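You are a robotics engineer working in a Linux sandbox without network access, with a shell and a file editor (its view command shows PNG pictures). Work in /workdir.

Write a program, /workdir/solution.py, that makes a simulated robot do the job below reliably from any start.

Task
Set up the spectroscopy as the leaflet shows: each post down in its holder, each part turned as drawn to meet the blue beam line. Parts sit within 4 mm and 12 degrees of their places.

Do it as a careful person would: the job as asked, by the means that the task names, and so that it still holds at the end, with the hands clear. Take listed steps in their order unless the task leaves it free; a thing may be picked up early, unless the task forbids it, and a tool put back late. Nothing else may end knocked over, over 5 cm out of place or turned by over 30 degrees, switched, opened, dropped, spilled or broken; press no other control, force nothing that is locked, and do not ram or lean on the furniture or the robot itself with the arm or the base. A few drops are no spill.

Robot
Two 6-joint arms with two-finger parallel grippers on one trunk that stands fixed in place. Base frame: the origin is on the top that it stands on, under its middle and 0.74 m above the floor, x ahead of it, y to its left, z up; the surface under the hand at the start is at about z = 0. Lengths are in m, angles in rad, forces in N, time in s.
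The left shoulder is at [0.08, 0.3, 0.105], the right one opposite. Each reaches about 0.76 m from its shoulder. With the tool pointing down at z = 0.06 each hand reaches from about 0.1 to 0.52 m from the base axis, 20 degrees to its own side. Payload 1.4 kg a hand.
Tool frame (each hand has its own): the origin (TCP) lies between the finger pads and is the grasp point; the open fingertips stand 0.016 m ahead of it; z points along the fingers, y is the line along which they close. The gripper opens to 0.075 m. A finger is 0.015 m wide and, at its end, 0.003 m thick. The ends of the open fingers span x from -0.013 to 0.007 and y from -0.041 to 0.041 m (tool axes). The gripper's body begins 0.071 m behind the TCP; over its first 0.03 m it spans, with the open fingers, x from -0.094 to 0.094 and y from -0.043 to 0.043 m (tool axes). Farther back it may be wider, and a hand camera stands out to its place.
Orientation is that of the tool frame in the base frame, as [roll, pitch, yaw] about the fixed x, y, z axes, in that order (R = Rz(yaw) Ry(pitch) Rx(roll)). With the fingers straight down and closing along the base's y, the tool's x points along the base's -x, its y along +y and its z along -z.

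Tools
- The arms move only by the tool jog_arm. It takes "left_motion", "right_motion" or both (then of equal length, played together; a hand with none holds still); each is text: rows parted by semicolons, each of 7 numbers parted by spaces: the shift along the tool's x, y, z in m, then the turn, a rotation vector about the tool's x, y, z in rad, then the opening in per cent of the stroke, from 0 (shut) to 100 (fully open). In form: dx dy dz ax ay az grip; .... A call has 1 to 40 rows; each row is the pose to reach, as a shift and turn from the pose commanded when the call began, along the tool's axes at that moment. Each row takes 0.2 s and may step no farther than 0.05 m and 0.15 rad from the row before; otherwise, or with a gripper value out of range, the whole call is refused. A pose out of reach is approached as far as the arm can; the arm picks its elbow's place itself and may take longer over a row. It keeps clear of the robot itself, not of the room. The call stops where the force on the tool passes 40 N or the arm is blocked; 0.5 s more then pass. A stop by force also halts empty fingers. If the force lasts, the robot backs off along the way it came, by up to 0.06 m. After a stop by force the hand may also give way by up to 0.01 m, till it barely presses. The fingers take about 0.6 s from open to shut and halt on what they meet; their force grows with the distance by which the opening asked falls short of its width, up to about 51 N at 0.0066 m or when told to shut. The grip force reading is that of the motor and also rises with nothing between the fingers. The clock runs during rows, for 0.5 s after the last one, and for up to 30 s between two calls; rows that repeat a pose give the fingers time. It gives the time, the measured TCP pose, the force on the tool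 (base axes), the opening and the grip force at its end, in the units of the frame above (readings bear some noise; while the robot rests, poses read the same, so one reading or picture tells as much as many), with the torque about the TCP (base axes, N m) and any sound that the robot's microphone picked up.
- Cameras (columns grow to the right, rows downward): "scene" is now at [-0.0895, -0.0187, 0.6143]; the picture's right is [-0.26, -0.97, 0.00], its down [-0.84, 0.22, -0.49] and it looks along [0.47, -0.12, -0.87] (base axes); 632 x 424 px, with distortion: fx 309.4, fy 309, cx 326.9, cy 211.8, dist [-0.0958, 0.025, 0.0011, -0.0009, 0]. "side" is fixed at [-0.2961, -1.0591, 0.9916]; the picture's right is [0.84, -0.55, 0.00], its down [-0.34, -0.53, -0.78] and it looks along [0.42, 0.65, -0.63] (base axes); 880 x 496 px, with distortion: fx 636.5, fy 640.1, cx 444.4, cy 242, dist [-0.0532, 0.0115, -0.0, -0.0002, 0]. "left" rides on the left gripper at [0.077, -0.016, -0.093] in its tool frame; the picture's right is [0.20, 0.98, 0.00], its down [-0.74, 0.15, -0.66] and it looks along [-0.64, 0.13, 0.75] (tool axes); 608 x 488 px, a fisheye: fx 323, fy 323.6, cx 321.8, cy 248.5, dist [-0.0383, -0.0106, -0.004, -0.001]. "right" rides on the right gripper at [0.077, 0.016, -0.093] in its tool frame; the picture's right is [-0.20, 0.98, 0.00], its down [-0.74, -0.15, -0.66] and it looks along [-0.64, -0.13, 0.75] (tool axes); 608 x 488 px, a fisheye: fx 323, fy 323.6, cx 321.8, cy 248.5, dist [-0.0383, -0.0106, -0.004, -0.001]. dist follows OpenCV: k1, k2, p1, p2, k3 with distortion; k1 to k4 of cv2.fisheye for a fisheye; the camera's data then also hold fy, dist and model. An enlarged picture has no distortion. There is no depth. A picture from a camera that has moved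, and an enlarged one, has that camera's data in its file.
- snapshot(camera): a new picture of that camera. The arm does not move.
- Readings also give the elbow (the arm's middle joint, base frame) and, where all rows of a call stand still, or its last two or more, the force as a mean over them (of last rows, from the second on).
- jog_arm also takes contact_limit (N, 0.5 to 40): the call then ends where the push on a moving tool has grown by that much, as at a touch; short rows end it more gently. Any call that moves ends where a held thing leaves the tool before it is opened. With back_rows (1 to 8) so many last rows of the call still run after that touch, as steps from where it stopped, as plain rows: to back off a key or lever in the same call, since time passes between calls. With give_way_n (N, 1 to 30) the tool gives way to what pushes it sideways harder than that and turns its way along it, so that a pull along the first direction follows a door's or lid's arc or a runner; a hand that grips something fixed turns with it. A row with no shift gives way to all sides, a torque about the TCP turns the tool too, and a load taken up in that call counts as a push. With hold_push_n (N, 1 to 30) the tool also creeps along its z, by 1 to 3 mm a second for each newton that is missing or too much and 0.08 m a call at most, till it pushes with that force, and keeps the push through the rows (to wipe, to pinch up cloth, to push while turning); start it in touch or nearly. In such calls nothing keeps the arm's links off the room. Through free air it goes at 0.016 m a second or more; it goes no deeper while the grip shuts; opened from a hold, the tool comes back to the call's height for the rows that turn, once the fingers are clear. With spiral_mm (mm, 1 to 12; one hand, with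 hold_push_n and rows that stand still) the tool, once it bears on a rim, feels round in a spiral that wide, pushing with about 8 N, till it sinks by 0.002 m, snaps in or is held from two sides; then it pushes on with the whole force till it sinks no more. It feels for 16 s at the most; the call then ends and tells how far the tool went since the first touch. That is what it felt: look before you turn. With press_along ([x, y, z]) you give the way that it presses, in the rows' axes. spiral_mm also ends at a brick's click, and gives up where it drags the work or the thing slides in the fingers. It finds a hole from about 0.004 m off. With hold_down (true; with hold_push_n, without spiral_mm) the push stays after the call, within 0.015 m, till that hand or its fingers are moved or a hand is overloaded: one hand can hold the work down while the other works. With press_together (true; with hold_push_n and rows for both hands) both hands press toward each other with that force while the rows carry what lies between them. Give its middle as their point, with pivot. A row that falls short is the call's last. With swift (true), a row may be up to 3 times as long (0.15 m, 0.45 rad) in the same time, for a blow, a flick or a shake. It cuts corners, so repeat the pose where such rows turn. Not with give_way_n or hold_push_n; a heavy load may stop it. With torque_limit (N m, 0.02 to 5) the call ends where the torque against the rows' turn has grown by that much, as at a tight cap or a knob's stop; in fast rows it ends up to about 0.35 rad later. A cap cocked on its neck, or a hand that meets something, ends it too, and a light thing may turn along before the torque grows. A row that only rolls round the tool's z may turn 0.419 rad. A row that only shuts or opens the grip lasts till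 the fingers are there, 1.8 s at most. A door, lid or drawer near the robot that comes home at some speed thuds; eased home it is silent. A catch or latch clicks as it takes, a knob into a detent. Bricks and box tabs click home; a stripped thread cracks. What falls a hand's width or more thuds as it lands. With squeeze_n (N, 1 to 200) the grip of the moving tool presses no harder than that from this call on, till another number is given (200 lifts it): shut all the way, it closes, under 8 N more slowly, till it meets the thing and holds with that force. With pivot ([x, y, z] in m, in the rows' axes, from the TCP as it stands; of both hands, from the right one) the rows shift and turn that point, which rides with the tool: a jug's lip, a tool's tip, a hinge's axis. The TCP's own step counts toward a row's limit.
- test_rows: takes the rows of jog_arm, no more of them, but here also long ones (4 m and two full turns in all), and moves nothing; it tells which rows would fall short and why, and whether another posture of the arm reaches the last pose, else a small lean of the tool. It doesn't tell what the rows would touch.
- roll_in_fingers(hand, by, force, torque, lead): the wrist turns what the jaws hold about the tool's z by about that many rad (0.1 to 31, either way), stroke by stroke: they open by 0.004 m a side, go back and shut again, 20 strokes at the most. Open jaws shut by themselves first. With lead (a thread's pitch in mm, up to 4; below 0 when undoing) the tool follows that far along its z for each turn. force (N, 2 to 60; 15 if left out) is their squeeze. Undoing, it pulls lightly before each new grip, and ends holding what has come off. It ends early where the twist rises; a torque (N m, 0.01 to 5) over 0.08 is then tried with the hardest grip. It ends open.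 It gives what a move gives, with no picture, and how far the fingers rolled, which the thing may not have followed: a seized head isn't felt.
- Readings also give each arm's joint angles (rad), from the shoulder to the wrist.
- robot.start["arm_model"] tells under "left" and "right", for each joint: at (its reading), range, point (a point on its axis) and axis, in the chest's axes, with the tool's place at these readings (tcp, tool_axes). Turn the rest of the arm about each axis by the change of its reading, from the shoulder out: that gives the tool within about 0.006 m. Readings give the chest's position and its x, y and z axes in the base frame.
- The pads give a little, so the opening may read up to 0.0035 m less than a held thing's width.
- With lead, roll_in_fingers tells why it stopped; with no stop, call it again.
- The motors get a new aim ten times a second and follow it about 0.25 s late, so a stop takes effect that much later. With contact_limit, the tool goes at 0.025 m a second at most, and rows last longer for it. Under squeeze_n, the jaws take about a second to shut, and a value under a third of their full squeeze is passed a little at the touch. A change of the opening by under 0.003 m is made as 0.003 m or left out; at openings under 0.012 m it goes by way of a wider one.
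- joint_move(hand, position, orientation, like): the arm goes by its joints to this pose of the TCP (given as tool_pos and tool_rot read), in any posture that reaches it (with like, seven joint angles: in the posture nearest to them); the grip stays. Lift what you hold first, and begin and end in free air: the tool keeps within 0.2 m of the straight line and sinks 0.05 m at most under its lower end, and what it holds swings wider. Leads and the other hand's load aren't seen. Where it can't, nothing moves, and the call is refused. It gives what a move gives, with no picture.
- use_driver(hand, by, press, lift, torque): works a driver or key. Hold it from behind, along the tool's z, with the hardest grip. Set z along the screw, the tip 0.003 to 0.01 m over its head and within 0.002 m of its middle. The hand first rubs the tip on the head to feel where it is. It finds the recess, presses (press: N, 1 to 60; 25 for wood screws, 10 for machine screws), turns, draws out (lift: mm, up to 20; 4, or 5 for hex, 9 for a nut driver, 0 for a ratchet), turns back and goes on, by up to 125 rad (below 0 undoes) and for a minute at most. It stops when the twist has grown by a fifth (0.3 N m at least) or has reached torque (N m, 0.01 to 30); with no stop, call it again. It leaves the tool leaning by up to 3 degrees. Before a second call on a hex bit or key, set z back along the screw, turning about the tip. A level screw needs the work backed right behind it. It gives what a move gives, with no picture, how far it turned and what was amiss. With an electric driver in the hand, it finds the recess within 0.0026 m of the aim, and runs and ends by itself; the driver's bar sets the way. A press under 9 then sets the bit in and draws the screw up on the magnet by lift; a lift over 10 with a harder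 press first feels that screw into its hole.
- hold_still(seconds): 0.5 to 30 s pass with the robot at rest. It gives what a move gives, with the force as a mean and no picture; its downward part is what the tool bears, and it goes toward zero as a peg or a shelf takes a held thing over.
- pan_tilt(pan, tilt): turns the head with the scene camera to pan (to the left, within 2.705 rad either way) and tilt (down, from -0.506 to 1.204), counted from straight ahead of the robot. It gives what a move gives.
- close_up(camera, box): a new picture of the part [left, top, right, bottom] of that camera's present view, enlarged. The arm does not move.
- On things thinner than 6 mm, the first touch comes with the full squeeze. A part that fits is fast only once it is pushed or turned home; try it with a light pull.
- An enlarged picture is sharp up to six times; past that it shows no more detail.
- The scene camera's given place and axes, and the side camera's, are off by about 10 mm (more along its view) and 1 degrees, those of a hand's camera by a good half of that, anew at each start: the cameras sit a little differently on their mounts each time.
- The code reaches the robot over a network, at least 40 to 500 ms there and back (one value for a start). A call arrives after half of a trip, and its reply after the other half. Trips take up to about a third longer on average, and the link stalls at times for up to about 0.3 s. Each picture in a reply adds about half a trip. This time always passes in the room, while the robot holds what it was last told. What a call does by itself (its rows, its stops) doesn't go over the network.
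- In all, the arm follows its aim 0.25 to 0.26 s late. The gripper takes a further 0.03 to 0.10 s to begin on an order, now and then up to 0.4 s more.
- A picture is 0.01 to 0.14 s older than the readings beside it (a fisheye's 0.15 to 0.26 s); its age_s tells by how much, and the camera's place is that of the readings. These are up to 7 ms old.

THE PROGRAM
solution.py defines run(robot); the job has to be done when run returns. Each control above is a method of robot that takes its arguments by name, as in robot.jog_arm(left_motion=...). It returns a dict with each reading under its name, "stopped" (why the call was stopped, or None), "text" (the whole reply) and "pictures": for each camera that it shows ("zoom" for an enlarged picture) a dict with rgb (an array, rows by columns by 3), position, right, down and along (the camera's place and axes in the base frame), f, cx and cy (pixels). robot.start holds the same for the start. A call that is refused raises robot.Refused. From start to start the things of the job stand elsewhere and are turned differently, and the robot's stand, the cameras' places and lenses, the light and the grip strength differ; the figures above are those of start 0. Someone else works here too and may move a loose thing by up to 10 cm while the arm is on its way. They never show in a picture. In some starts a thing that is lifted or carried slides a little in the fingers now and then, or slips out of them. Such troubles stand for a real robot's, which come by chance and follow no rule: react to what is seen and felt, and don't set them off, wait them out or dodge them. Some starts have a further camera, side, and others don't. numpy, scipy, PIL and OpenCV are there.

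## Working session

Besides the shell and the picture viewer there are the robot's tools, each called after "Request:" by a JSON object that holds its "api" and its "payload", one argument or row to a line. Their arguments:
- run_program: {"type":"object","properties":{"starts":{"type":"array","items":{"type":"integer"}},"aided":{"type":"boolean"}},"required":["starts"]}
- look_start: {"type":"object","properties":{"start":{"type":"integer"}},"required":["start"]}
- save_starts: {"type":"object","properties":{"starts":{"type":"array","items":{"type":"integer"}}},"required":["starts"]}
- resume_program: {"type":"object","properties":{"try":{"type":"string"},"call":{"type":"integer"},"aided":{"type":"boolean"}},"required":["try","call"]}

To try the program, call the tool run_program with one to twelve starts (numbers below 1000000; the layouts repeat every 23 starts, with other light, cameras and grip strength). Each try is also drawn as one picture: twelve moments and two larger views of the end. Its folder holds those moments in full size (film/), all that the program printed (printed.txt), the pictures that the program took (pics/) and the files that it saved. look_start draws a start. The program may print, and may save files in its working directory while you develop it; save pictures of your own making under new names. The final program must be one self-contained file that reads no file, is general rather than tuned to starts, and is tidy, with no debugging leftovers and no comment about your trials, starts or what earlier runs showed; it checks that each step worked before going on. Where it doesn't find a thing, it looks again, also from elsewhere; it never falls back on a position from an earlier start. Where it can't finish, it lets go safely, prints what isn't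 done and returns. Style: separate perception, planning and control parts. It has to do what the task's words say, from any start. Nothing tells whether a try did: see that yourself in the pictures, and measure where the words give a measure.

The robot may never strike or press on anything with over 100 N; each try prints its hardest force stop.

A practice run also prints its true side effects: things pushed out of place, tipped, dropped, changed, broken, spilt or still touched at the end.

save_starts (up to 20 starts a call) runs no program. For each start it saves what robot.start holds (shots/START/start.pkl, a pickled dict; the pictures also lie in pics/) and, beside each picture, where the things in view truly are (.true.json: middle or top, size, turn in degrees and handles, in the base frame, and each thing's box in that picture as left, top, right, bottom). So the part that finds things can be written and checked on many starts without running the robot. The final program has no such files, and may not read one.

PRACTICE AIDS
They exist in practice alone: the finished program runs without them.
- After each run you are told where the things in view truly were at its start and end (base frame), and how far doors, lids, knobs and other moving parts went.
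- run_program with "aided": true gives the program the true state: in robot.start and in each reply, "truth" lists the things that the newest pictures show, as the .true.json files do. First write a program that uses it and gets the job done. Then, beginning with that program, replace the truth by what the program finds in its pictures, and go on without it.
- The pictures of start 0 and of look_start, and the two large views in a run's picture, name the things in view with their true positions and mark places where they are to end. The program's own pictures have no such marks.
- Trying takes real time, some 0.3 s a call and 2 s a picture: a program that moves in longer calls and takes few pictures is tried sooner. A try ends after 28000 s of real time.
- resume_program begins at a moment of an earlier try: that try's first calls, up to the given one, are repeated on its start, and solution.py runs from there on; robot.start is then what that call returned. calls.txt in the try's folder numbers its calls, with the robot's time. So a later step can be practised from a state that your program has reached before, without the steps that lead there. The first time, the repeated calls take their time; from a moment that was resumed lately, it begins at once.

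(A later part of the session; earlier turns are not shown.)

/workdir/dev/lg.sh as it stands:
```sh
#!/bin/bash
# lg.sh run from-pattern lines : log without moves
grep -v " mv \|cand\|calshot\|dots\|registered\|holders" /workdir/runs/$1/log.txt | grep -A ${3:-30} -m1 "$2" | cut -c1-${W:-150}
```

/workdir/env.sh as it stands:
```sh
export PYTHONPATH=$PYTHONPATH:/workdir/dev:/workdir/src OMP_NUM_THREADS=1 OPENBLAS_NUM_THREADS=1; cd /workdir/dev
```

```bash
cd /workdir; . ./env.sh; W=140 ./lg.sh 032_start141 "PLAN jacket" 400 | grep -v "\]      \|inhand 0.[4-9]. 0.[4-9]. \[" | head -120
```

```text
[1133 1274] PLAN jacket 12.3 R w35/43/51 lean 29/29 goal
[1141 1289]   update jacket 0.73 sight 1.00 [0.4 0.  0.1] [-0.1  0.2 -0.1] at [ 401.5 -215.5   15.1] v102_jacket
[1145 1295]   update jacket 0.73 sight 1.00 [ 0.2 -0.   0.2] [ 0.1  0.1 -0.1] at [ 401.6 -215.5   15.3] v103_jacket
[1152 1305]  closed jacket width 34.9 of 35.0 [ 0.1  1.  -0.1] [ 0.2 -0.   0.1]
[1163 1314] PRINT the jacket slipped out of the fingers
[1199 1357] world 3 1 []
[1200 1357] PLAN jacket 10.0 R w35/51/51 lean 8/29 goal
[1206 1366]   update jacket 0.36 sight 0.40 [-1.8 -0.4  0.9] [-0.3  0.   0.1] at [ 386.2 -179.7   21.3] v105_jacket
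[1207 1366]    route 18 lack 3.5
[1214 1378]   update jacket 0.09 sight 0.33 [-1.8  0.3 -0.3] [-0.1  0.1  0. ] at [ 384.4 -179.4   21. ] v106_jacket
[1214 1378] PRINT the jacket is not where it was
[1250 1423] world 3 1 []
[1251 1423] PLAN jacket 8.3 R w35/51/51 lean 36/14 goal
[1259 1435]   update jacket 0.20 sight 1.00 [-5.2  1.8 -3.9] [ 0.4 -0.4  0.9] at [ 385.2 -178.5   13.4] v107_jacket
[1259 1435] PRINT the jacket is not where it was
[1297 1481] world 3 1 []
[1297 1481] PLAN jacket 8.0 R w35/51/51 lean 31/14 goal
[1301 1486]   update jacket 0.37 sight 0.94 [1.1 3.3 2.2] [  4.5 -13.7  -1.4] at [ 383.4 -177.6   20.5] v108_jacket
[1301 1486] PRINT the jacket lies differently than planned for
[1302 1486] PLAN jacket 10.0 R w35/51/51 lean 37/14 goal
[1310 1499]   update jacket 0.42 sight 1.00 [ 1.5 21.1  3.5] [13.2  7.6  4.9] at [ 384.9 -156.5   23.9] v109_jacket
[1310 1499] PRINT the jacket lies differently than planned for
[1311 1499] PLAN jacket 9.9 R w35/51/51 lean 20/14 goal
[1318 1512]   update jacket 0.39 sight 0.72 [ -3.2 -24.9 -11.6] [-15.5   0.6  -1.8] at [ 381.7 -181.4   12.3] v110_jacket
[1318 1512] PRINT the jacket lies differently than planned for
[1319 1512] PLAN jacket 12.2 R w35/51/51 lean 34/14 goal
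[1327 1525]   update jacket 0.17 sight 1.00 [ 3.9 -0.2 -0.2] [ 0.6 -0.2 -0.7] at [ 385.6 -181.6   12.2] v111_jacket
[1327 1525] PRINT the jacket is not where it was
[1364 1568] world 3 1 []
[1365 1568] PLAN jacket 12.5 R w35/51/51 lean 11/14 goal
[1369 1574]   update jacket 0.41 sight 0.73 [-5.4 -0.7 -0. ] [-0.5 -0.4 -0.4] at [ 386.9 -182.8   14.4] v112_jacket
[1376 1581]   update jacket 0.47 sight 0.66 [0. 0. 0.] [-0.3 -0.1  0. ] at [ 386.9 -182.8   14.4] v113_jacket
[1382 1589]  closed jacket width 30.7 of 35.0 [ 0.7  0.5 -0.6] [ 0.1  0.1 -0. ]
[1387 1592]   inhand 0.32 0.32 [-0.1 -0.9 -3.7] [-0.7  0.1 -0. ] v114_held
[1390 1592]    route 176 lack 8.1
[1401 1604]   inhand 0.25 0.42 SLID [ 3.1 -0.2 -3.4] [ 0.1 -4.8  0.3] v115_held
[1401 1604]   update cradle 0.28 sight 0.41 [1.1 0.2 0.2] [-0.2 -0.6  0.2] at [222.2  48.   61.3] v116_cradle
[1414 1611]   update cradle 0.27 sight 0.38 [ 0.7 -0.5  0.2] [ 0.1  0.1 -0.6] at [222.9  47.5  61.5] v118_cradle
[1430 1620] PRINT the jacket did not go in
[1445 1627] boards [(0.0004917640437507326, 0.003780904873034821), (0.00026323977408034623, 0.0008816668883973415)]
[1445 1627] PLAN jacket 8.5 R w35/0/51 lean 10/12 table, R w35/51/51 lean 15/14 goal
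[1464 1654]  down to -2.5 [ 0.1 -0.1 -0.2] [-0.  -0.1 -0. ] F [-1.9  0.1 -0.8]
[1466 1656]  down to -2.5 [-0.1  0.2 -0.2] [ 0.1 -0.1  0.1] F [-2.  -0.2  0.4]
[1471 1662]   update jacket 0.41 sight 1.00 [-11.    4.8   4.4] [-0.6  1.8 -1.1] at [ 189.  -225.2   20.2] v121_jacket
[1471 1662] PLAN jacket 3.9 R w35/51/51 lean 16/14 goal
[1474 1668]   update jacket 0.35 sight 0.99 [-1.9 -1.3  3.3] [-1.5  3.5 -0.3] at [ 187.  -226.5   23.5] v122_jacket
[1479 1674]   update jacket 0.37 sight 0.99 [0. 0. 0.] [ 1.8 -0.4  0. ] at [ 187.  -226.5   23.5] v123_jacket
[1483 1683]  closed jacket width 31.4 of 35.0 [-0.1 -0.3  0.5] [-0.2 -0.  -0.1]
[1487 1686]   inhand 0.30 0.51 SLID [-3.4  1.6  2.8] [ 0.6 -5.   0.1] v124_held
[1500 1698]   inhand 0.32 0.32 [0.7 0.6 1.7] [0.4 0.1 0.1] v125_held
[1500 1698]   update cradle 0.43 sight 0.35 [-2.   0.4 -0.3] [-0.1 -0.5 -0. ] at [221.   47.9  61.2] v126_cradle
[1508 1702]   inhand 0.39 0.39 [-0.5 -0.2  1.2] [-0.4 -0.6  0.4] v127_held
[1508 1702]   update cradle 0.45 sight 0.27 [ 0.8  0.1 -0.1] [-0.   0.1 -0.2] at [221.7  48.1  61.1] v128_cradle
[1519 1708] PRINT the jacket did not go in
[1531 1714] boards [(0.0005504368832247772, 0.003351619552545359), (0.00036170419055244277, 0.0003736188269423505)]
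[1531 1714] PLAN jacket 5.9 R w35/0/51 lean 22/20 goal
[1539 1727]   inhand 0.37 0.37 [ 0.4  0.1 -0.3] [0.  0.5 0.2] v129_held
[1539 1727]   update cradle 0.22 sight 0.24 [-0.1 -0.4  0.1] [ 0.2 -0.1 -1.4] at [221.6  47.6  61.2] v130_cradle
[1546 1731]   inhand 0.36 0.36 [-0.4 -0.2  0.3] [-0.1 -0.6 -0.2] v131_held
[1546 1731]   update cradle 0.46 sight 0.25 [-0.3  0.1 -0.1] [-0.1 -0.   0.4] at [221.3  47.7  61.1] v132_cradle
[1555 1737] PRINT the hand was held up with the jacket
[1556 1737] PLAN jacket 10.7 R w35/0/51 lean 23/20 table, L w35/51/51 lean 30/30 goal
[1581 1763]  down to -2.5 [1.1 0.4 6. ] [ 0.7 -0.2 -0.2] F [ 3.  -1.8  6.6]
[1583 1765]  down to -2.5 [1.1 0.2 5.5] [ 0.7 -0.1 -0.6] F [ 3.6 -2.5  6.4]
[1588 1771]   update jacket 0.44 sight 0.98 [1.7 1.5 6.5] [ 1.9  5.  -0.8] at [ 201.7 -228.5   22.2] v135_jacket
[1588 1771] PLAN jacket 6.3 L w35/51/51 lean 25/30 goal
[1599 1790]   update jacket 0.32 sight 1.00 [-0.9  0.8 -0.8] [-1.7 -3.2  0.4] at [ 200.7 -227.7   21.4] v136_jacket
[1605 1800]   update jacket 0.30 sight 1.00 [-1.   0.7 -1.6] [-0.1 -0.3  0.2] at [ 199.7 -227.    19.8] v137_jacket
[1615 1819]  closed jacket width 31.4 of 35.0 [-0.1  0.1 -2.6] [ 0.1  0.2 -0. ]
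[1621 1825]   inhand 0.29 0.29 [ 0.   1.6 -0.2] [-0.5 -0.7  0.9] v138_held
[1631 1832]   inhand 0.12 0.26 SLID [1.8 0.4 4.1] [-0.1  1.8 -0.5] v139_held
[1631 1832]   update cradle 0.10 sight 0.34 [-0.1 -0.2 -0.4] [-0.  -0.4  0.9] at [221.2  47.5  60.7] v140_cradle
[1638 1835]   inhand 0.20 0.20 [ 1.2  0.2 -0.6] [-0.5 -0.7  0.7] v141_held
[1638 1835]   update cradle 0.14 sight 0.41 [1.5 0.4 0.3] [ 0.1  0.7 -1. ] at [222.8  48.2  61.5] v142_cradle
[1650 1842] PRINT the hand was held up with the jacket
[1650 1842] PLAN jacket 12.8 L w35/0/51 lean 35/30 goal
[1658 1845]   inhand 0.25 0.25 [-0.1  0.   0.1] [ 0.1  1.2 -0.5] v143_held
[1658 1845]   update cradle 0.16 sight 0.40 [1.4 0.5 0.2] [ 0.1  0.5 -1.7] at [222.7  48.2  61.4] v144_cradle
[1667 1849]   inhand 0.21 0.21 [ 0.3  0.  -0.6] [-0.2 -0.7  0.5] v145_held
[1667 1849]   update cradle 0.15 sight 0.36 [ 0.4  0.3 -0.1] [-0.  -0.1 -0.1] at [221.8  48.   61. ] v146_cradle
[1679 1855] PRINT the hand was held up with the jacket
[1679 1855] PLAN jacket 9.8 L w35/0/51 lean 34/31 table, L w35/51/51 lean 15/15 goal
[1695 1866]   inhand 0.20 0.20 [-1.5 -0.6  3.5] [ 1.3  0.  -0.8] v147_held
[1700 1870]   inhand 0.21 0.21 [ 0.1  0.  -0.3] [-0.1 -0.1 -0.1] v148_held
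[1716 1886]  down to -2.5 [-0.6  0.6  6.1] [ 0.  -0.3  0.2] F [-6.4  2.3 13.5]
[1718 1888]  down to -2.5 [-0.3  0.5  5.7] [-0.1 -0.5  0.1] F [-5.4  1.7 14.2]
[1723 1894]   update jacket 0.31 sight 1.00 [ 2.  -2.8 -0.5] [-4.8 -4.7 -1.7] at [342.  367.2  15.3] v149_jacket
[1724 1894] PLAN jacket 4.2 L w35/51/51 lean 8/15 goal
[1728 1900]   update jacket 0.36 sight 0.97 [-2.   3.5  6.7] [4.9 6.6 2. ] at [340.  370.7  22. ] v150_jacket
[1732 1907]   update jacket 0.38 sight 0.97 [0. 0. 0.] [0.5 0.4 0.1] at [340.  370.7  22. ] v151_jacket
[1736 1916]  closed jacket width 31.4 of 35.0 [-0.7 -0.6  0.2] [-0.2  0.1  0.2]
[1740 1919]   inhand 0.38 0.38 [ 0.3  1.5 -0.5] [0.5 0.2 0.8] v152_held
[1753 1930]   inhand 0.21 0.21 [-0.9  0.   1.1] [ 0.4  0.3 -0.4] v153_held
[1753 1930]   update cradle 0.36 sight 0.39 [0.6 0.1 0.1] [ 0.1  0.3 -0.8] at [221.9  47.9  61.2] v154_cradle
[1761 1934]   inhand 0.19 0.19 [ 0.3  0.  -0.9] [-0.2 -0.1  0.1] v155_held
[1761 1934]   update cradle 0.38 sight 0.41 [-0.  -0.5 -0.1] [-0.   0.3 -0. ] at [221.9  47.4  61.1] v156_cradle
[1771 1940] PRINT the hand was held up with the jacket
[1784 1952]   inhand 0.33 0.33 [ 0.3 -0.1  2. ] [ 0.  -0.3  0.1] v157_held
[1788 1955]   inhand 0.33 0.33 [-0.  -0.   0.1] [ 0.   0.  -0.1] v158_held
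[1799 1968]  down to -2.5 [ 3.6 -3.6  5.9] [-0.8 -1.3  0.1] F [-0.8 -2.1  6.9]
[1804 1974]   update jacket 0.63 sight 0.98 [ 2.6 -6.8  2.2] [-94.9 -80.4 124.1] at [344.6 360.4  17.5] v159_jacket
[1816 1993]   review jacket 0.55 w2.8 [0.5 1.6 1.6] [ 0.2 -1.3 -0.2]
[1830 2015]   review jacket 0.55 w2.4 [ 1.5  1.2 -1.7] [ 1.9 -1.5  0.3]
[1960 2201] world 3 1 [('jacket', 1)]
[1984 2248]   review mirror 0.40 w3.5 [ 0.1  0.2 -0.9] [ 0.4 -0.  -0.1]
[1984 2248]   review mirror 0.34 w0.8 [ 0.1  0.2 -0.2] [-0.  -0.2  0.6]
[1997 2268]   review mirror 0.38 w3.0 [ 0.3 -0.2  0.3] [-0.2 -0.1  0.1]
[1997 2268]   review mirror 0.31 w2.6 [0.4 0.2 0.5] [-0.3 -0.   0.8]
[1997 2268]   review cube table 0.46 w2.0 [ 0.1  0.  -0.5] [-0.3 -0.3 -0.2]
[1997 2268]   review detector 0.45 w3.6 [ 0.1 -0.3  0.1] [ 0.4 -0.2  1.5]
[1997 2268]   review waveplate 0.35 w3.4 [ 0.  -0.3  0.1] [-0.1 -0.6  0.8]
[1998 2268]   review collimator 0.35 w2.2 [-0.4  0.1  0.2] [ 0.   0.4 -0.2]
[1998 2268]   review cell 0.36 w4.0 [ 0.4  0.  -2.2] [ 0.7 -2.  -2.1]
[1998 2268]   review iris 0.39 w3.1 [ 0.4 -0.3  0.1] [ 0.  -0.7  0.9]
[1998 2268]   line 0 [125 -75   0   0   0   0   0   0   0   0   0   0]
[1998 2268]   review cube 0.29 w2.6 [ 0.1 -0.4  0.2] [-2.9  1.9  0. ]
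[1998 2268]   review cradle 0.25 w2.4 [-0.4  0.   0.6] [-0.  -0.  -0.5]
[2011 2290]   review jacket 0.63 w2.4 [-2.  -1.4  0.9] [-0.7  2.1  0.1]
[2026 2313]   review jacket 0.58 w2.7 [ 2.  -0.7  0.1] [-0.2 -1.  -0.1]
[2082 2392]    route 112 lack -2.7
```

```bash
cd /workdir; wc -l src/*.py; cat src/world.py
```

```text
   209 src/arm.py
    87 src/body.py
   115 src/calib.py
   149 src/fit.py
   131 src/geom.py
    43 src/goals.py
   259 src/hands.py
   176 src/job.py
    70 src/kin.py
   198 src/parts.py
   308 src/plan.py
   318 src/scout.py
   102 src/search.py
   181 src/shape.py
   152 src/space.py
   175 src/view.py
   328 src/world.py
  3001 total
from search import *
#--
# ======================================================================
# Perception, part 4: what stands on the table, and where
# ======================================================================

LEVELS = (0.0, IN_STAND, ON_CELL_REST, 12 * MM, BOARD_TOP, 26 * MM, HOLDER_FLOOR)
SURE, BORNE_OUT = 0.48, 0.29


class World:
    def __init__(self, feet):
        self.feet = [Thing(ARM_FOOT, pose(foot), halo=5 * MM) for foot in feet]
        self.plate, self.holders, self.stands, self.leaflet, self.parts = None, [], [], [], []
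        self.area, self.ends = ((-0.1, 0.72), (-0.8, 0.8)), (-0.8, 0.8)
        self.trodden, self.foreseen, self.doubted = [], [], []

    @property
    def board(self):
        return self.plate.pose

    def put_board(self, where):
        self.plate = Thing(PLATE, where)
        self.holders = [Thing(HOLDER, where @ pose((*seat, 0))) for seat in HOLDERS]

    def things(self, but=()):
        fixtures = ([self.plate] if self.plate else []) + self.holders + self.stands + self.leaflet + self.feet
        return [thing for thing in fixtures + self.parts + self.foreseen if thing not in but]

    def under(self, part):
        """The things that a part lies on or in."""
        foot = part.centre * (1, 1, 0) + Z * lowest(part.shape, part.pose)
        return [thing for thing in self.things(but=[part]) if thing.centre[2] < part.centre[2]
                and thing.shape.distances(apply(inverse(thing.pose), foot[None]))[0] < 4 * MM]

    def riders(self, part):
        """The parts that lie on a part."""
        return [other for other in self.parts if not (part.held or other.held or other.kind.has_post)
                and part in self.under(other)]

    def levels(self, kind, where):
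        """Heights on which a part in about this pose could rest."""
        centre, on_post = apply(where, kind.shape.centre_of_mass), kind.has_post and where[2, 2] > 0.95
        for support in [self.plate] + self.stands:
            if np.all(np.abs(apply(inverse(support.pose), centre)[:2]) < support.shape.high[:2]):
                levels = [support.shape.high[2]]
                if support is self.plate:
                    near = min(np.linalg.norm((holder.pose - where)[:2, 3]) for holder in self.holders) < 12 * MM
                    return [HOLDER_FLOOR] if near and on_post else levels
                if support.shape is CELL_REST:
                    return [ON_CELL_REST] if kind.name == "cell" else levels
                return levels + [IN_STAND] * bool(on_post)
        return [0.0]


def lowest(shape, where):
    return apply(where, shape.corners)[:, 2].min()


def grid_over(area, step):
    (x0, x1), (y0, y1) = area
    return np.reshape([(x, y, 0) for x in np.arange(x0 + step / 2, x1 + step / 2, step)
                       for y in np.arange(y0 + step / 2, y1 + step / 2, step)], (-1, 3))


def area_round(point, reach, within=((-1, 1), (-1, 1))):
    return [(max(value - reach, low), min(value + reach, high)) for value, (low, high) in zip(point, within)]


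def best_views(views, points, radius):
    """For each point the number of the view that shows its surroundings best, or -1."""
    rooms = []
    for view in views:
        pixels, scale = view.project(points), view.scale(points)
        room = np.minimum(pixels, view.size - pixels).min(1) / scale
        rooms.append(np.where(room > 0, np.minimum(room / radius, 1) ** 2 * scale + room, 0))
    return np.where(np.max(rooms, axis=0) > 0, np.argmax(rooms, axis=0), -1)


def guesses_in(views, shape, paint, turns, area, grain, blockers, twins, count):
    """The likeliest poses of a shape in an area of the table, each with the view that shows it best."""
    spots = grid_over(area, 14 * grain)
    height = np.mean([(rotation @ shape.middle)[2] - lowest(shape, pose(rotation=rotation)) for rotation in turns])
    numbers, guesses = best_views(views, spots + height * Z, shape.radius + 7 * grain), []
    for number, view in enumerate(views):
        own = spots[numbers == number]
        if len(own):
            own = own[shows_paint(view, paint, own + height * Z, 7 * grain + 0.5 * shape.radius)]
            for spot in own[~hidden(view, own + (height + 0.04) * Z, blockers)]:
                for first in range(0, len(turns), 100):
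                    guesses += scan(view, shape, turns[first:first + 100], spot, grain)
    guesses = [where for _, where in best_guesses(guesses, shape, twins, count)]
    middles = np.reshape([apply(where, shape.middle) for where in guesses], (-1, 3))
    return [(views[n], where) for n, where in zip(best_views(views, middles, shape.radius), guesses) if n >= 0]


def find_fixture(views, shape, paint, turns, area, grain, blockers, slack):
    """Score and pose of something that stands flat on the table."""
    found = [(0.0, None)]
    for view, where in guesses_in(views, shape, paint, turns, area, grain, [], [np.eye(4)], 5):
        flat = belief(where, (0.03, 0.03, slack), (slack, slack, 0.5))
        where = fit_pose(view, shape, where, [flat], blockers, 1.4 * grain)[0]
        found.append((likeness(view, shape, where, blockers)[0], where))
    return max(found, key=lambda pair: pair[0])


def flattened(where):
    return pose(where[:3, 3] * (1, 1, 0), turn(Z * heading(where)))


def ball_clouds(balls):
    return [ball[:3] + ball[3] * np.r_[SLAB_NORMALS, -SLAB_NORMALS] for ball in balls]


def find_table_end(views, middle, sign):
    """The y of the table's left (1) or right (-1) end: the first line across it at which it gets darker."""
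    ys = middle + sign * np.arange(0.45, 0.7, 0.005)
    points = np.array([[(x, y, 0) for x in np.arange(0.25, 0.66, 0.02)] for y in ys])
    view = min((view for view in views if view.lens),
               key=lambda view: np.linalg.norm(view.project(points.mean((0, 1))) - view.centre))
    light = sample(view.rgb, view.project(points.reshape(-1, 3))).sum(1).reshape(len(ys), -1) + 1.0
    return next(iter(ys[2:-2][(light[4:] < 0.88 * light[:-4]).mean(1) > 0.55]), ys[-1])


def find_fixtures(world, views, robot_balls):
    """Finds the leaflet, the table's ends and the stands, which the hands have to keep clear of."""
    turns = [turn(Z * angle) for angle in np.arange(-0.3, 0.31, 0.05)]
    back_of_table = (0.47, 0.7), (-0.55, 0.55)
    score, where = find_fixture(views, LEAFLET, None, turns, back_of_table, 9 * MM, [robot_balls], 2 * MM)
    world.leaflet = [Thing(LEAFLET, flattened(where))] if score > 0.1 else []
    world.area = area_round(where[:3, 3], 0.62, world.area) if world.leaflet else world.area
    world.ends = [find_table_end(views, np.mean(world.area[1]), sign) for sign in SIGNS]
    world.stands = []
    for shape in STANDS:
        things, grain = world.things(), max(3 * MM, shape.radius / 18)
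        for view in views:
            view.leave_out(ball_clouds(robot_balls) + [cloud for thing in things for cloud in thing.clouds()])
        looks = [(shape, "black")] + [(LOADED_CELL_REST, "gold")] * (shape is CELL_REST)
        score, where = max((find_fixture(views, *look, spins(30, np.pi), ((0.05, 0.68), world.area[1]), grain,
                                         things + [robot_balls], 2 * MM) for look in looks), key=lambda find: find[0])
        trace('fixture', score, where)
        if score > 0.1:
            world.stands.append(Thing(shape, flattened(where)))


def settle_guess(world, view, kind, where, blockers):
    """Fits a guessed pose on each level that could bear it. Gives the best score and the part."""
    shape, eye, fits = kind.shape, view.pose[:3, 3], []
    ray = eye - apply(where, shape.middle)

    def rated(fitted):
        score, in_sight = likeness(view, shape, fitted, blockers)
        return score * ramp(in_sight, 0.1, 0.45)

    starts = [(level, shifted(where, ray * (level - lowest(shape, where)) / ray[2])) for level in LEVELS]
    starts = [start for level, start in starts if np.abs(np.subtract(world.levels(kind, start), level)).min() < 1e-4]
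    for start in starts or [where]:
        fit = fit_pose(view, shape, start, [belief(start, (0.01, 0.01, 1.5 * MM), (0.02, 0.02, 0.3))], blockers)
        fits.append((rated(fit[0]), *fit))
    best = max(fits, key=lambda fit: fit[0])
    if best[0] > 0.08:
        fit = fit_pose(view, shape, best[1], [belief(best[1], (0.01, 0.01, 5 * MM), 0.25)], blockers, 6 * MM)
        best = max(best, (0.88 * rated(fit[0]), *fit), key=lambda fit: fit[0])
    part = Thing(shape, best[1], kind)
    part.information, part.seen_in = best[2], view
    return best[0], part


def overlaps(world, part, parts):
    """Whether a part would stand where one of the parts or something else is."""
    points, upright = apply(part.pose, part.shape.skin[::5]), part.kind.has_post and part.pose[2, 2] > 0.95
    solids = [(other, -MM) for other in parts + world.feet + ([] if upright else world.stands + world.holders)]
    return (any(np.linalg.norm(part.centre - other.centre) < 0.4 * min(part.shape.radius, other.shape.radius)
                for other in parts)
            or any((other.shape.distances(apply(inverse(other.pose), points)) < least).mean() > 0.1
                   for other, least in solids + [(leaflet, 2 * MM) for leaflet in world.leaflet]))


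def turns_of(kind, thoroughness):
    """Orientations to try: the usual ways to stand, then the other ways, then any."""
    if thoroughness < 2:
        rests = kind.other_rests if thoroughness else kind.usual_rests
    else:
        heights = 1 - (2 * np.arange(40) + 1) / 40
        rests = [turn_between(np.r_[np.sqrt(1 - h * h) * np.array([np.cos(2.4 * k), np.sin(2.4 * k)]), h], Z)
                 for k, h in enumerate(heights)]
    count = 16 if thoroughness == 2 else 28
    return [spin @ rest for rest in rests
            for spin in (spins(count // kind.fold, 2 * np.pi / kind.fold) if abs(rest[2, 2]) > 0.99 else spins(count))]


def search_parts(world, views, kind, wanted, blockers, area, thoroughness):
    """Scored finds of a kind of part that are not among the world's parts yet, the best first."""
    turns, things = turns_of(kind, thoroughness), world.things()
    if not turns:
        return []
    lookalikes = world.parts + (world.holders + world.feet if kind.paint in (None, "black") else [])
    clouds = [cloud for thing in lookalikes for cloud in thing.clouds()]
    for blocker in blockers:
        clouds += blocker.clouds() if isinstance(blocker, Thing) else ball_clouds(blocker)
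    for view in views:
        view.leave_out(clouds)
    guesses = guesses_in(views, kind.shape, kind.paint, turns, area, 3 * MM, world.leaflet, kind.symmetries,
                         3 + 3 * wanted + 4 * thoroughness)
    finds = []
    for score, part in sorted((settle_guess(world, view, kind, where, things + blockers) for view, where in guesses),
                              key=lambda find: -find[0]):
        if not overlaps(world, part, world.parts + [other for _, other in finds]):
            finds.append((score, part))
    return finds


def grounded(world, part):
    """The part, set on the level that it nearly rests on. Its height is then well known."""
    drops = lowest(part.shape, part.pose) - np.array(world.levels(part.kind, part.pose))
    drop = min(drops, key=abs)
    if abs(drop) < 4 * MM and (part.kind.has_post or part.centre[2] < 0.07):
        part.pose = shifted(part.pose, -Z * drop)
        part.information = part.information + np.diag([0, 0, (0.4 * MM) ** -2, 0, 0, 0])
    return part


def loosened(information, shift):
    """What is known of a pose, for a camera that may be off by shift. Its height is better known than that."""
    spreads = np.array([shift, shift, 0.3 * MM + 0.3 * shift, 0.006, 0.006, 0.006])
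    return np.linalg.inv(np.linalg.inv(information + np.eye(6)) + np.diag(spreads ** 2))


def seated_information(part):
    """What is known of a part's pose from its being in its seat: little of its height and its turn."""
    play = (0.5 * MM, 0.012) if part.kind.has_post else (2 * MM, 0.08)
    return belief(part.pose, (play[0], play[0], 4 * MM), (play[1], play[1], 0.15))[1]


def refit(view, part, blockers, shift):
    """Fits a part anew in another picture, whose camera may be off by shift.

    Gives the score, the share in sight and the part as it is seen now."""
    expected = (part.pose, loosened(part.information, shift))
    again, reach = Thing(part.shape, part.pose, part.kind), max(2 * shift + MM, 4 * MM)
    again.pose, again.information = fit_pose(view, part.shape, part.pose, [expected], blockers, reach)
    return *likeness(view, part.shape, again.pose, blockers), again


def shaken(view, part, blockers):
    """A part fitted anew that may lie shifted or tilted: its score, and the part as it is seen now."""
    nudges = np.r_[np.eye(6), -np.eye(6)] * np.repeat([6 * MM, 0.2], 3)
    middle = pose(part.shape.middle)
    starts = [part.pose @ middle @ nudge(vector) @ inverse(middle) for vector in nudges]
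    again = Thing(part.shape, part.pose, part.kind)
    rival = rival_fit(view, part.shape, part.pose, starts, belief(part.pose, 7 * MM, 0.2), blockers)
    again.pose, again.information = rival or (part.pose, part.information)
    return likeness(view, part.shape, again.pose, blockers)[0], again


def line_evidence(view, where, blockers):
    """Above 0 if a picture shows the black line on the cube's top, below 0 if it shows none; 0 if it can't tell."""
    points = apply(where, np.array([[(along + aside, aside - along, 20) for along in np.linspace(-6, 6, 13)]
                                    for aside in (-2.8, 2.8, -1, -0.5, 0, 0.5, 1)]) * MM)
    seen = ~hidden(view, points.reshape(-1, 3), blockers).reshape(7, -1).any(0)
    slant = unit(view.pose[:3, 3] - points[4, 6]) @ where[:3, 2]
    if seen.sum() < 6 or slant < 0.3 or slant * view.scale(points[4, 6]) < 600:
        return 0.0
    light = sample(view.rgb, view.project(points[:, seen])).sum(-1) + 1.0
    return np.median(1 - light[2:].min(0) / light[:2].min(0)) - 0.25


def set_line_right(world, part, standpoints, shift):
    """If the part is the cube, which may have tumbled, finds the face and the diagonal that its line is on."""
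    if part.kind.name != "cube":
        return
    merits = 0.12 * np.eye(len(CUBE_TURNS))[0]
    for (view,), blockers in standpoints:
        blockers = world.things(but=[part]) + blockers
        score, _, again = refit(view, part, blockers, shift)
        merits += [line_evidence(view, again.pose @ other, blockers) * (score > 0.15) for other in CUBE_TURNS]
    trace('line', merits)
    part.pose = part.pose @ CUBE_TURNS[np.argmax(merits)]


def missing_kinds(world):
    """How many of each kind of part are not known, coloured kinds first, as they are easiest to tell."""
    kinds = sorted(KINDS.values(), key=lambda kind: kind.paint in (None, "black"))
    known = [part.kind for part in world.parts if part not in world.doubted]
    counts = [sum(step[0] is kind for step in STEPS.values()) - known.count(kind) for kind in kinds]
    return [(kind, count) for kind, count in zip(kinds, counts) if count > 0]


def credit(world, part, standpoints, shift=3 * MM):
    """How well the standpoints with the best sight of a part bear it out, how many they count for, and the
    part as they show it together.

    A standpoint is a list of views from one place, with what blocks their sight."""
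    sights = []
    for views, blockers in standpoints:
        number = best_views(views, part.centre[None], part.shape.radius)[0]
        if number >= 0 and views[number].scale(part.centre) > 550:
            view, blockers = views[number], world.things(but=[part]) + blockers
            open_share = 1 - hidden(view, apply(part.pose, part.shape.hull_points[::4]), blockers).mean()
            sights.append((open_share * view.scale(part.centre), view, blockers))
    total, weights, telling = 0.0, 0.0, []
    for _, view, blockers in sorted(sights, key=lambda sight: -sight[0])[:5]:
        score, in_sight, _ = refit(view, part, blockers, shift)
        weight = ramp(in_sight, 0.25, 0.8) * ramp(view.scale(part.centre), 400, 1200)
        total, weights = total + weight * score, weights + weight
        telling += [(weight * score, view, blockers)] * bool(view is not part.seen_in and weight * score > 0.2)
    for _, view, blockers in sorted(telling, key=lambda sight: sight[0]):
        part = refit(view, part, blockers, shift)[2]
    return total / (weights + 0.25), weights, part


def find_missing(world, searched, standpoints, thoroughness, area):
    """Adds the missing parts that one view shows beyond doubt, or that several agree on.

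    Gives the scored finds that remain in doubt."""
    doubtful = []
    for views, blockers in searched:
        for kind, count in missing_kinds(world):
            finds = search_parts(world, views, kind, count, blockers, area, thoroughness)[:count + 2]
            for score, part in (find for find in finds if count and find[0] > 0.13):
                share, weight, again = credit(world, part, standpoints)
                trace('cand', kind.name, thoroughness, score, share, weight, part)
                if (share > BORNE_OUT and weight > 1.5) or (score > SURE and not thoroughness and share > 0.2):
                    world.parts.append(grounded(world, again))
                    count -= 1
                else:
                    doubtful.append((max(share, 0.6 * score) / (1 + thoroughness), part))
    return doubtful
```

```bash
cd /workdir; cat src/scout.py
```

```text
from goals import *
#--
# ======================================================================
# Control: moving about, and looking
# ======================================================================

HEAD_SWEEP = ((0.0, 0.0), (0.5, 0.32), (0.9, 0.64), (-0.5, -0.32), (-0.9, -0.64))
SEEN = 0.22


class Scout:
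    """Takes the arms and the head round to build up and correct the picture of the table."""

    def __init__(self, robot):
        self.robot, self.head_error = robot, np.eye(4)
        self.arms = [Arm(robot, side) for side in ("left", "right")]
        self.world = World([arm.chain.base for arm in self.arms])
        self.random, self.missed, self.board_confirmed = np.random.default_rng(1), set(), False

    def other(self, arm):
        return self.arms[self.arms[0] is arm]

    def space(self, arm, ignored=(), carriers=()):
        return Space(self.world, arm, self.other(arm), ignored, carriers)

    def go(self, arm, q, carriers=()):
        """Takes an arm to the joint angles by a free path, with the other arm out of the way."""
        if q is not PARK:
            self.park(self.other(arm))
        for _ in range(3):
            if arm.travel(self.space(arm, carriers=carriers).route(q, self.random), calm=q is not PARK):
                arm.correction = np.eye(4)
                return
            arm.check_hold()
        raise Trouble("the arm was stopped on its way")

    def tour(self, arm, target, distances, count):
        """Takes the hand's camera to viewpoints round a target; yields at each one that it gets to."""
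        postures = self.space(arm).viewpoints(target, distances, count, self.random)
        while postures:
            try:
                self.go(arm, postures.pop(np.argmin(np.abs(np.array(postures) - arm.q).max(1))))
            except Trouble as trouble:
                if isinstance(trouble, Lost):
                    raise
                continue
            yield self.look(arm, target) if arm.model.calibrated else arm.look()

    def park(self, arm):
        if np.abs(arm.q - PARK).max() > 0.15:
            self.go(arm, PARK)

    def head_picture(self, points=None):
        """The scene camera's whole view, or the part of it that shows the points, enlarged."""
        if points is None:
            view = self.head_view = View(self.robot.snapshot(camera="scene")["pictures"]["scene"])
        else:
            pixels, size = self.head_view.project(points), np.array(self.head_view.size)
            half = size * np.clip((np.ptp(pixels, axis=0) / size).max(), 1 / 6, 0.99) / 2
            middle = np.clip((pixels.min(0) + pixels.max(0)) / 2, half, size - half)
            box = [int(value) for value in np.r_[middle - half, middle + half]]
            view = View(self.robot.close_up(camera="scene", box=box)["pictures"]["zoom"])
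        view.pose = view.stated @ self.head_error
        return view

    def head_standpoint(self, area):
        """Whole and enlarged views of an area from the head, with the robot's own parts that block them."""
        for arm in self.arms:
            self.park(arm)
        views, corners = [], np.array([(a * 0.13, b * 0.19, z) for a in SIGNS for b in SIGNS for z in (0, 0.1)])
        for pan, y in HEAD_SWEEP:
            if area[1][0] - 0.16 < y < area[1][1] + 0.16:
                self.robot.pan_tilt(pan=pan, tilt=1.0)
                views.append(self.head_picture())
                views += [self.head_picture(corners + (x, y, 0)) for x in (0.12, 0.34, 0.56)
                          if area[0][0] - 0.12 < x < area[0][1] + 0.12]
        return views, [np.concatenate([POLE_BALLS[:8]] + [arm.balls() for arm in self.arms])]

    def hand_standpoint(self, arm, view):
        return [view], arm.fingers() + [np.r_[POLE_BALLS, self.other(arm).balls(), arm_balls(arm.chain, arm.q)[:13]]]

    def find_board(self, views, blockers, turns, area):
        score, board = find_fixture(views, BOARD, "black", turns, area, 9 * MM, blockers, 0.02)
        if score < 0.25:
            raise Trouble("the breadboard was not found")
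        return board

    def survey(self):
        """Finds the board, calibrates the cameras and the arms on it, and finds everything else."""
        for arm in self.arms:
            for corners in ([arm.q - np.eye(6)[1] * 0.5, PARK], [PARK], [PARK]):
                if arm.travel(corners, calm=False):
                    break
        head = views, blockers = self.head_standpoint(self.world.area)
        board = self.find_board(views[::4], blockers, spins(60), ((0.1, 0.52), (-0.48, 0.48)))
        self.head_error, board = calibrate_head(views, board, blockers)
        self.world.put_board(board)
        find_fixtures(self.world, views, blockers[0])
        find_missing(self.world, [head], [head], 0, self.world.area)
        standpoints = [head]
        for arm in sorted(self.arms, key=lambda arm: -np.linalg.norm(arm.chain.base - board[:3, 3])):
            standpoints += self.calibrate(arm)
        self.search(standpoints)
        self.world.trodden = [part.centre[:2] for part in self.world.parts]

    def calibrate(self, arm):
        """Looks at the board from several postures to learn the errors of an arm and its camera."""
        world, shots = self.world, []
        for _ in range(3):
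            shots += [(view, arm.q) for view in self.tour(arm, world.board[:3, 3], (0.22, 0.32), 6)]
            if not shots:
                continue
            arm.model.camera = camera_from_fingers([shot[0] for shot in shots], arm.width, arm.model.stated_camera)
            arm.model.sightings = []
            for view, q in shots:
                view.pose = arm.model.tool(q) @ arm.model.camera
                if fit := sight_board(view, world.board, arm.fingers(arm.model.tool(q))):
                    arm.model.learn(q, world.board @ inverse(fit[0]), apply(world.board, fit[1]))
            if len(arm.model.sightings) >= 4:
                break
        else:
            raise Trouble(f"the {arm.side} arm could not be calibrated")
        trace('calibrated', arm)
        arm.model.calibrated = True
        for view, q in shots:
            view.pose = arm.model.tool(q) @ arm.model.camera
        parked = np.r_[POLE_BALLS, self.other(arm).balls(PARK)]
        return [([view], arm.fingers(arm.model.tool(q)) + [parked]) for view, q in shots]

    def search(self, standpoints, near=()):
        """Looks for the missing parts: where they may be, then all over, and in more and more ways."""
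        world, hints, visited = self.world, [], []
        for thoroughness in (0, 1):
            hints += find_missing(world, standpoints[:1], standpoints, thoroughness, world.area)
        sweep = [(arm.chain.base + (x, out * np.sign(arm.chain.base[1]), 0.03), 0.2)
                 for arm in sorted(self.arms, key=lambda arm: -np.abs(arm.q - PARK).max())
                 for x, out in ((0.12, 0.0), (0.1, 0.2), (0.45, 0.15), (0.48, -0.15))]
        spots = [(point, 0.13) for point in near]
        while missing_kinds(world) and len(visited) < 20:
            hints = [(score, part) for score, part in hints if part.kind in dict(missing_kinds(world))
                     and all(np.linalg.norm(part.centre - spot) > 0.03 for spot in visited)]
            score, part = max(hints, key=lambda hint: hint[0], default=(0, None))
            if not spots and not sweep and score < 0.08:
                break
            spot, reach = (spots.pop() if spots else (part.centre, 0.04) if score > 0.08 + 0.02 * len(visited)
                           or not sweep else sweep.pop(0))
            visited.append(spot)
            arm = min(self.arms, key=lambda arm: np.linalg.norm(arm.chain.base - spot))
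            fresh = [self.hand_standpoint(arm, view) for view in self.tour(arm, spot, (0.17, 0.28), 2)]
            standpoints += fresh
            for thoroughness in range(2 + (reach < 0.15)):
                hints += find_missing(world, fresh, standpoints, thoroughness, area_round(spot, reach, world.area))
        find_missing(world, standpoints[:1] + standpoints[:0:-2], standpoints, 2, world.area)
        trace('world', self, standpoints)

    def nearest_arm(self, point):
        """The arm to look at a point with: the nearer one, or the one that is out already."""
        return max(self.arms, key=lambda arm: min(np.abs(arm.q - PARK).max(), 0.2) - (arm.held is not None)
                   - np.linalg.norm(arm.chain.base - point))

    def find_near(self, part):
        """Looks from several sides at where a part was, and at its seat. Tells whether it is there."""
        world, arm = self.world, self.nearest_arm(part.centre)
        views = [self.hand_standpoint(arm, view) for view in self.tour(arm, part.centre, (0.14, 0.2), 3)]
        starts = [part.pose] + [goal.pose for name in STEPS if name == part.kind.name and not part.kind.has_post
                                for goal in goals_of(world, name)[:1]]
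        shift = 0.7 * MM if all(view.on_dots for (view,), _ in views) else 3 * MM
        world.parts.remove(part)
        finds = []
        for (view,), blockers in views:
            for start in starts:
                guess = Thing(part.shape, start, part.kind)
                guess.information = belief(start, 4 * MM, 0.1)[1]
                guess = refit(view, guess, world.things() + blockers, shift)[2]
                finds.append(credit(world, shaken(view, guess, world.things() + blockers)[1], views, shift))
        world.parts.append(part)
        share, weight, again = max(finds, key=lambda find: find[0], default=(0, 0, part))
        trace('review', part, again, share, weight)
        if share < SEEN + 0.03 or weight < 0.9:
            return False
        part.pose, part.information = again.pose, again.information
        set_line_right(world, part, views, shift)
        return True

    def find_again(self, gone):
        """Looks for a part that is not where it was, and for any other that has left its place with it."""
        world = self.world
        if gone in self.on_board() and self.find_near(gone):
            return
        world.parts.remove(gone)
        head, doubted = self.head_standpoint(world.area), [gone]
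        for part in [part for part in world.parts if not part.held]:
            share, weight, _ = credit(world, part, [head])
            if weight > 0.5 and share < 0.12:
                world.parts.remove(part)
                doubted.append(part)
        self.search([head], [part.centre * (1, 1, 0) + 0.03 * Z for part in doubted])
        for part in doubted[1:]:
            if part.kind in dict(missing_kinds(world)) and not overlaps(world, part, world.parts):
                world.parts.append(part)

    def look_again(self, parts, mistrusting):
        """Checks parts from near by, and searches for what is missing; if mistrusting, also for more of their kind."""
        world, gone = self.world, [part for part in parts if not self.find_near(part)]
        world.parts, world.doubted = [part for part in world.parts if part not in gone], parts * mistrusting
        try:
            if missing_kinds(world):
                self.search([self.head_standpoint(world.area)], [part.centre for part in gone])
        finally:
            world.doubted = []

    def find_board_again(self):
        """Finds the board anew from the head. If it has moved, the parts on it have gone along."""
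        world, before, self.board_confirmed = self.world, self.world.board, True
        views, blockers = self.head_standpoint(area_round(before[:3, 3], 0.15))
        turns = [before[:3, :3] @ turn(Z * angle) for angle in np.arange(-0.8, 0.81, 0.1)]
        seen = self.find_board(views, blockers, turns, area_round(before[:3, 3], 0.13))
        fits = [(view, sight_board(view, seen, blockers)) for view in views if view.lens]
        boards = [flattened(view.pose @ fit[0]) for view, fit in fits if fit]
        trace('boards', [gap(board, before) for board in boards])
        if boards and all(np.any(np.array(gap(board, before)) > (4 * MM, 0.02)) for board in boards):
            for part in self.on_board():
                part.pose = boards[0] @ inverse(before) @ part.pose
            world.put_board(boards[0])

    def on_board(self):
        back = inverse(self.world.board)
        return [part for part in self.world.parts
                if not part.held and np.all(np.abs(apply(back, part.centre)[:2]) < PLATE.high[:2])]

    def look(self, arm, point, learning=False):
        """A picture from the hand. Dots of the board near the point correct the hand's pose."""
        view, board = arm.look(), self.world.board
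        near = np.linalg.norm((point - board[:3, 3])[:2]) < 0.2
        fit = fit_dots(view, board, 6 * MM, 5, (3 * MM, 0.004)) if near else None
        if fit:
            camera = board @ inverse(fit[0])
            if learning:
                arm.model.learn(arm.q, camera, apply(board, fit[1]))
            trace('dots', arm, camera, point)
            arm.correction = camera @ inverse(arm.model.tool(arm.q) @ arm.model.camera)
            view.pose = camera
        view.on_dots = bool(fit)
        return view

    def check_board(self, arm, view):
        """Raises BoardInDoubt if a picture from the hand shows neither dots nor holders where they should be."""
        if view.on_dots or self.board_confirmed:
            return
        things = self.world.things() + arm.fingers()
        sights = np.array([likeness(view, HOLDER, holder.pose, [thing for thing in things if thing is not holder])
                           for holder in self.world.holders])
        scores = sights[sights[:, 1] > 0.4, 0]
        trace('holders', view.on_dots, scores)
        if len(scores) > 1 and scores.max() < 0.25:
            raise BoardInDoubt("the breadboard is not seen where it was")

    def inspect(self, arm, part, shift):
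        """Fits a part and its neighbours anew from the hand. Where no dots tell the hand's pose, they do."""
        world, view = self.world, self.look(arm, part.centre)
        blockers, settled = self.hand_standpoint(arm, view)[1], self.on_board()
        if part in settled:
            self.check_board(arm, view)
        set_line_right(world, part, [([view], blockers)], shift)
        near = [thing for thing in world.parts + world.stands if thing is part or thing not in settled
                and np.linalg.norm(thing.centre - part.centre) < 0.07 + thing.shape.radius + part.shape.radius]
        fits = {thing: refit(view, thing, world.things(but=[thing]) + blockers,
                             0.7 * MM if view.on_dots and thing in settled else shift) for thing in near}
        moves = [again.centre - thing.centre for thing, (score, in_sight, again) in fits.items()
                 if score > 0.3 and in_sight > 0.4]
        back = pose(-np.median(moves, axis=0) if moves and not view.on_dots else 0)
        trace('registered', back, len(moves))
        arm.correction, view.pose = back @ arm.correction, back @ view.pose
        for thing in sorted(set(near) - set(world.stands), key=lambda thing: thing is not part):
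            score, in_sight, again = fits[thing]
            again.pose = back @ again.pose
            if thing is part and score < 0.35:
                score, again = shaken(view, again, world.things(but=[part]) + blockers)
            if thing not in settled and (score < 0.33 if thing is part else score < 0.1 and in_sight > 0.7):
                elsewhere = self.seek_nearby(view, thing, blockers)
                near_by = gap(elsewhere[1].pose, again.pose)[0] < thing.shape.radius
                score, again = elsewhere if elsewhere[0] > score + (0.05 if near_by else 0.2) else (score, again)
            trace('update' if thing is part or gap(again.pose, thing.pose)[0] > 0.01 else 'skip', view, thing, again, score, in_sight)
            if score > (SEEN if thing is part else 0.3) and (thing is part or in_sight > 0.4):
                thing.pose, thing.information = again.pose, again.information
            elif thing is part or (score < 0.1 and in_sight > 0.7 and thing.kind not in self.missed):
                self.missed.add(thing.kind)
                raise Lost(thing, "is not where it was")

    def seek_nearby(self, view, part, blockers):
        """The best score of a part round where it was, lessened for being only one view's, and the part there."""
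        world, finds = self.world, [(0.0, part)]
        world.parts.remove(part)
        for thoroughness in (0, 1):
            found = search_parts(world, [view], part.kind, 1, blockers, area_round(part.centre, 0.12), thoroughness)
            finds += [(0.85 * score, grounded(world, again)) for score, again in found[:1]
                      if score > 0.35 + 0.12 * thoroughness]
            if len(finds) > 1:
                break
        world.parts.append(part)
        return max(finds, key=lambda find: find[0])

    def review(self):
        """Looks at the parts on the board from several sides, and notes how each one stands."""
        world, arm, standpoints = self.world, self.nearest_arm(self.world.board[:3, 3]), []
        for view in self.tour(arm, world.board[:3, 3] + 0.07 * Z, (0.19, 0.26), 4):
            self.check_board(arm, view)
            standpoints.append(self.hand_standpoint(arm, view))
        for part in self.on_board():
            part.information, part.seen_in = seated_information(part), None
            set_line_right(world, part, standpoints, 0.7 * MM)
            share, weight, again = credit(world, part, standpoints, 0.7 * MM)
            trace('review', part, again, share, weight)
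            if weight > 1.5 and share < 0.12:
                return self.find_again(part)
            part.pose = again.pose
            if weight < 1.2 and not world.riders(part):
                self.find_near(part)
```

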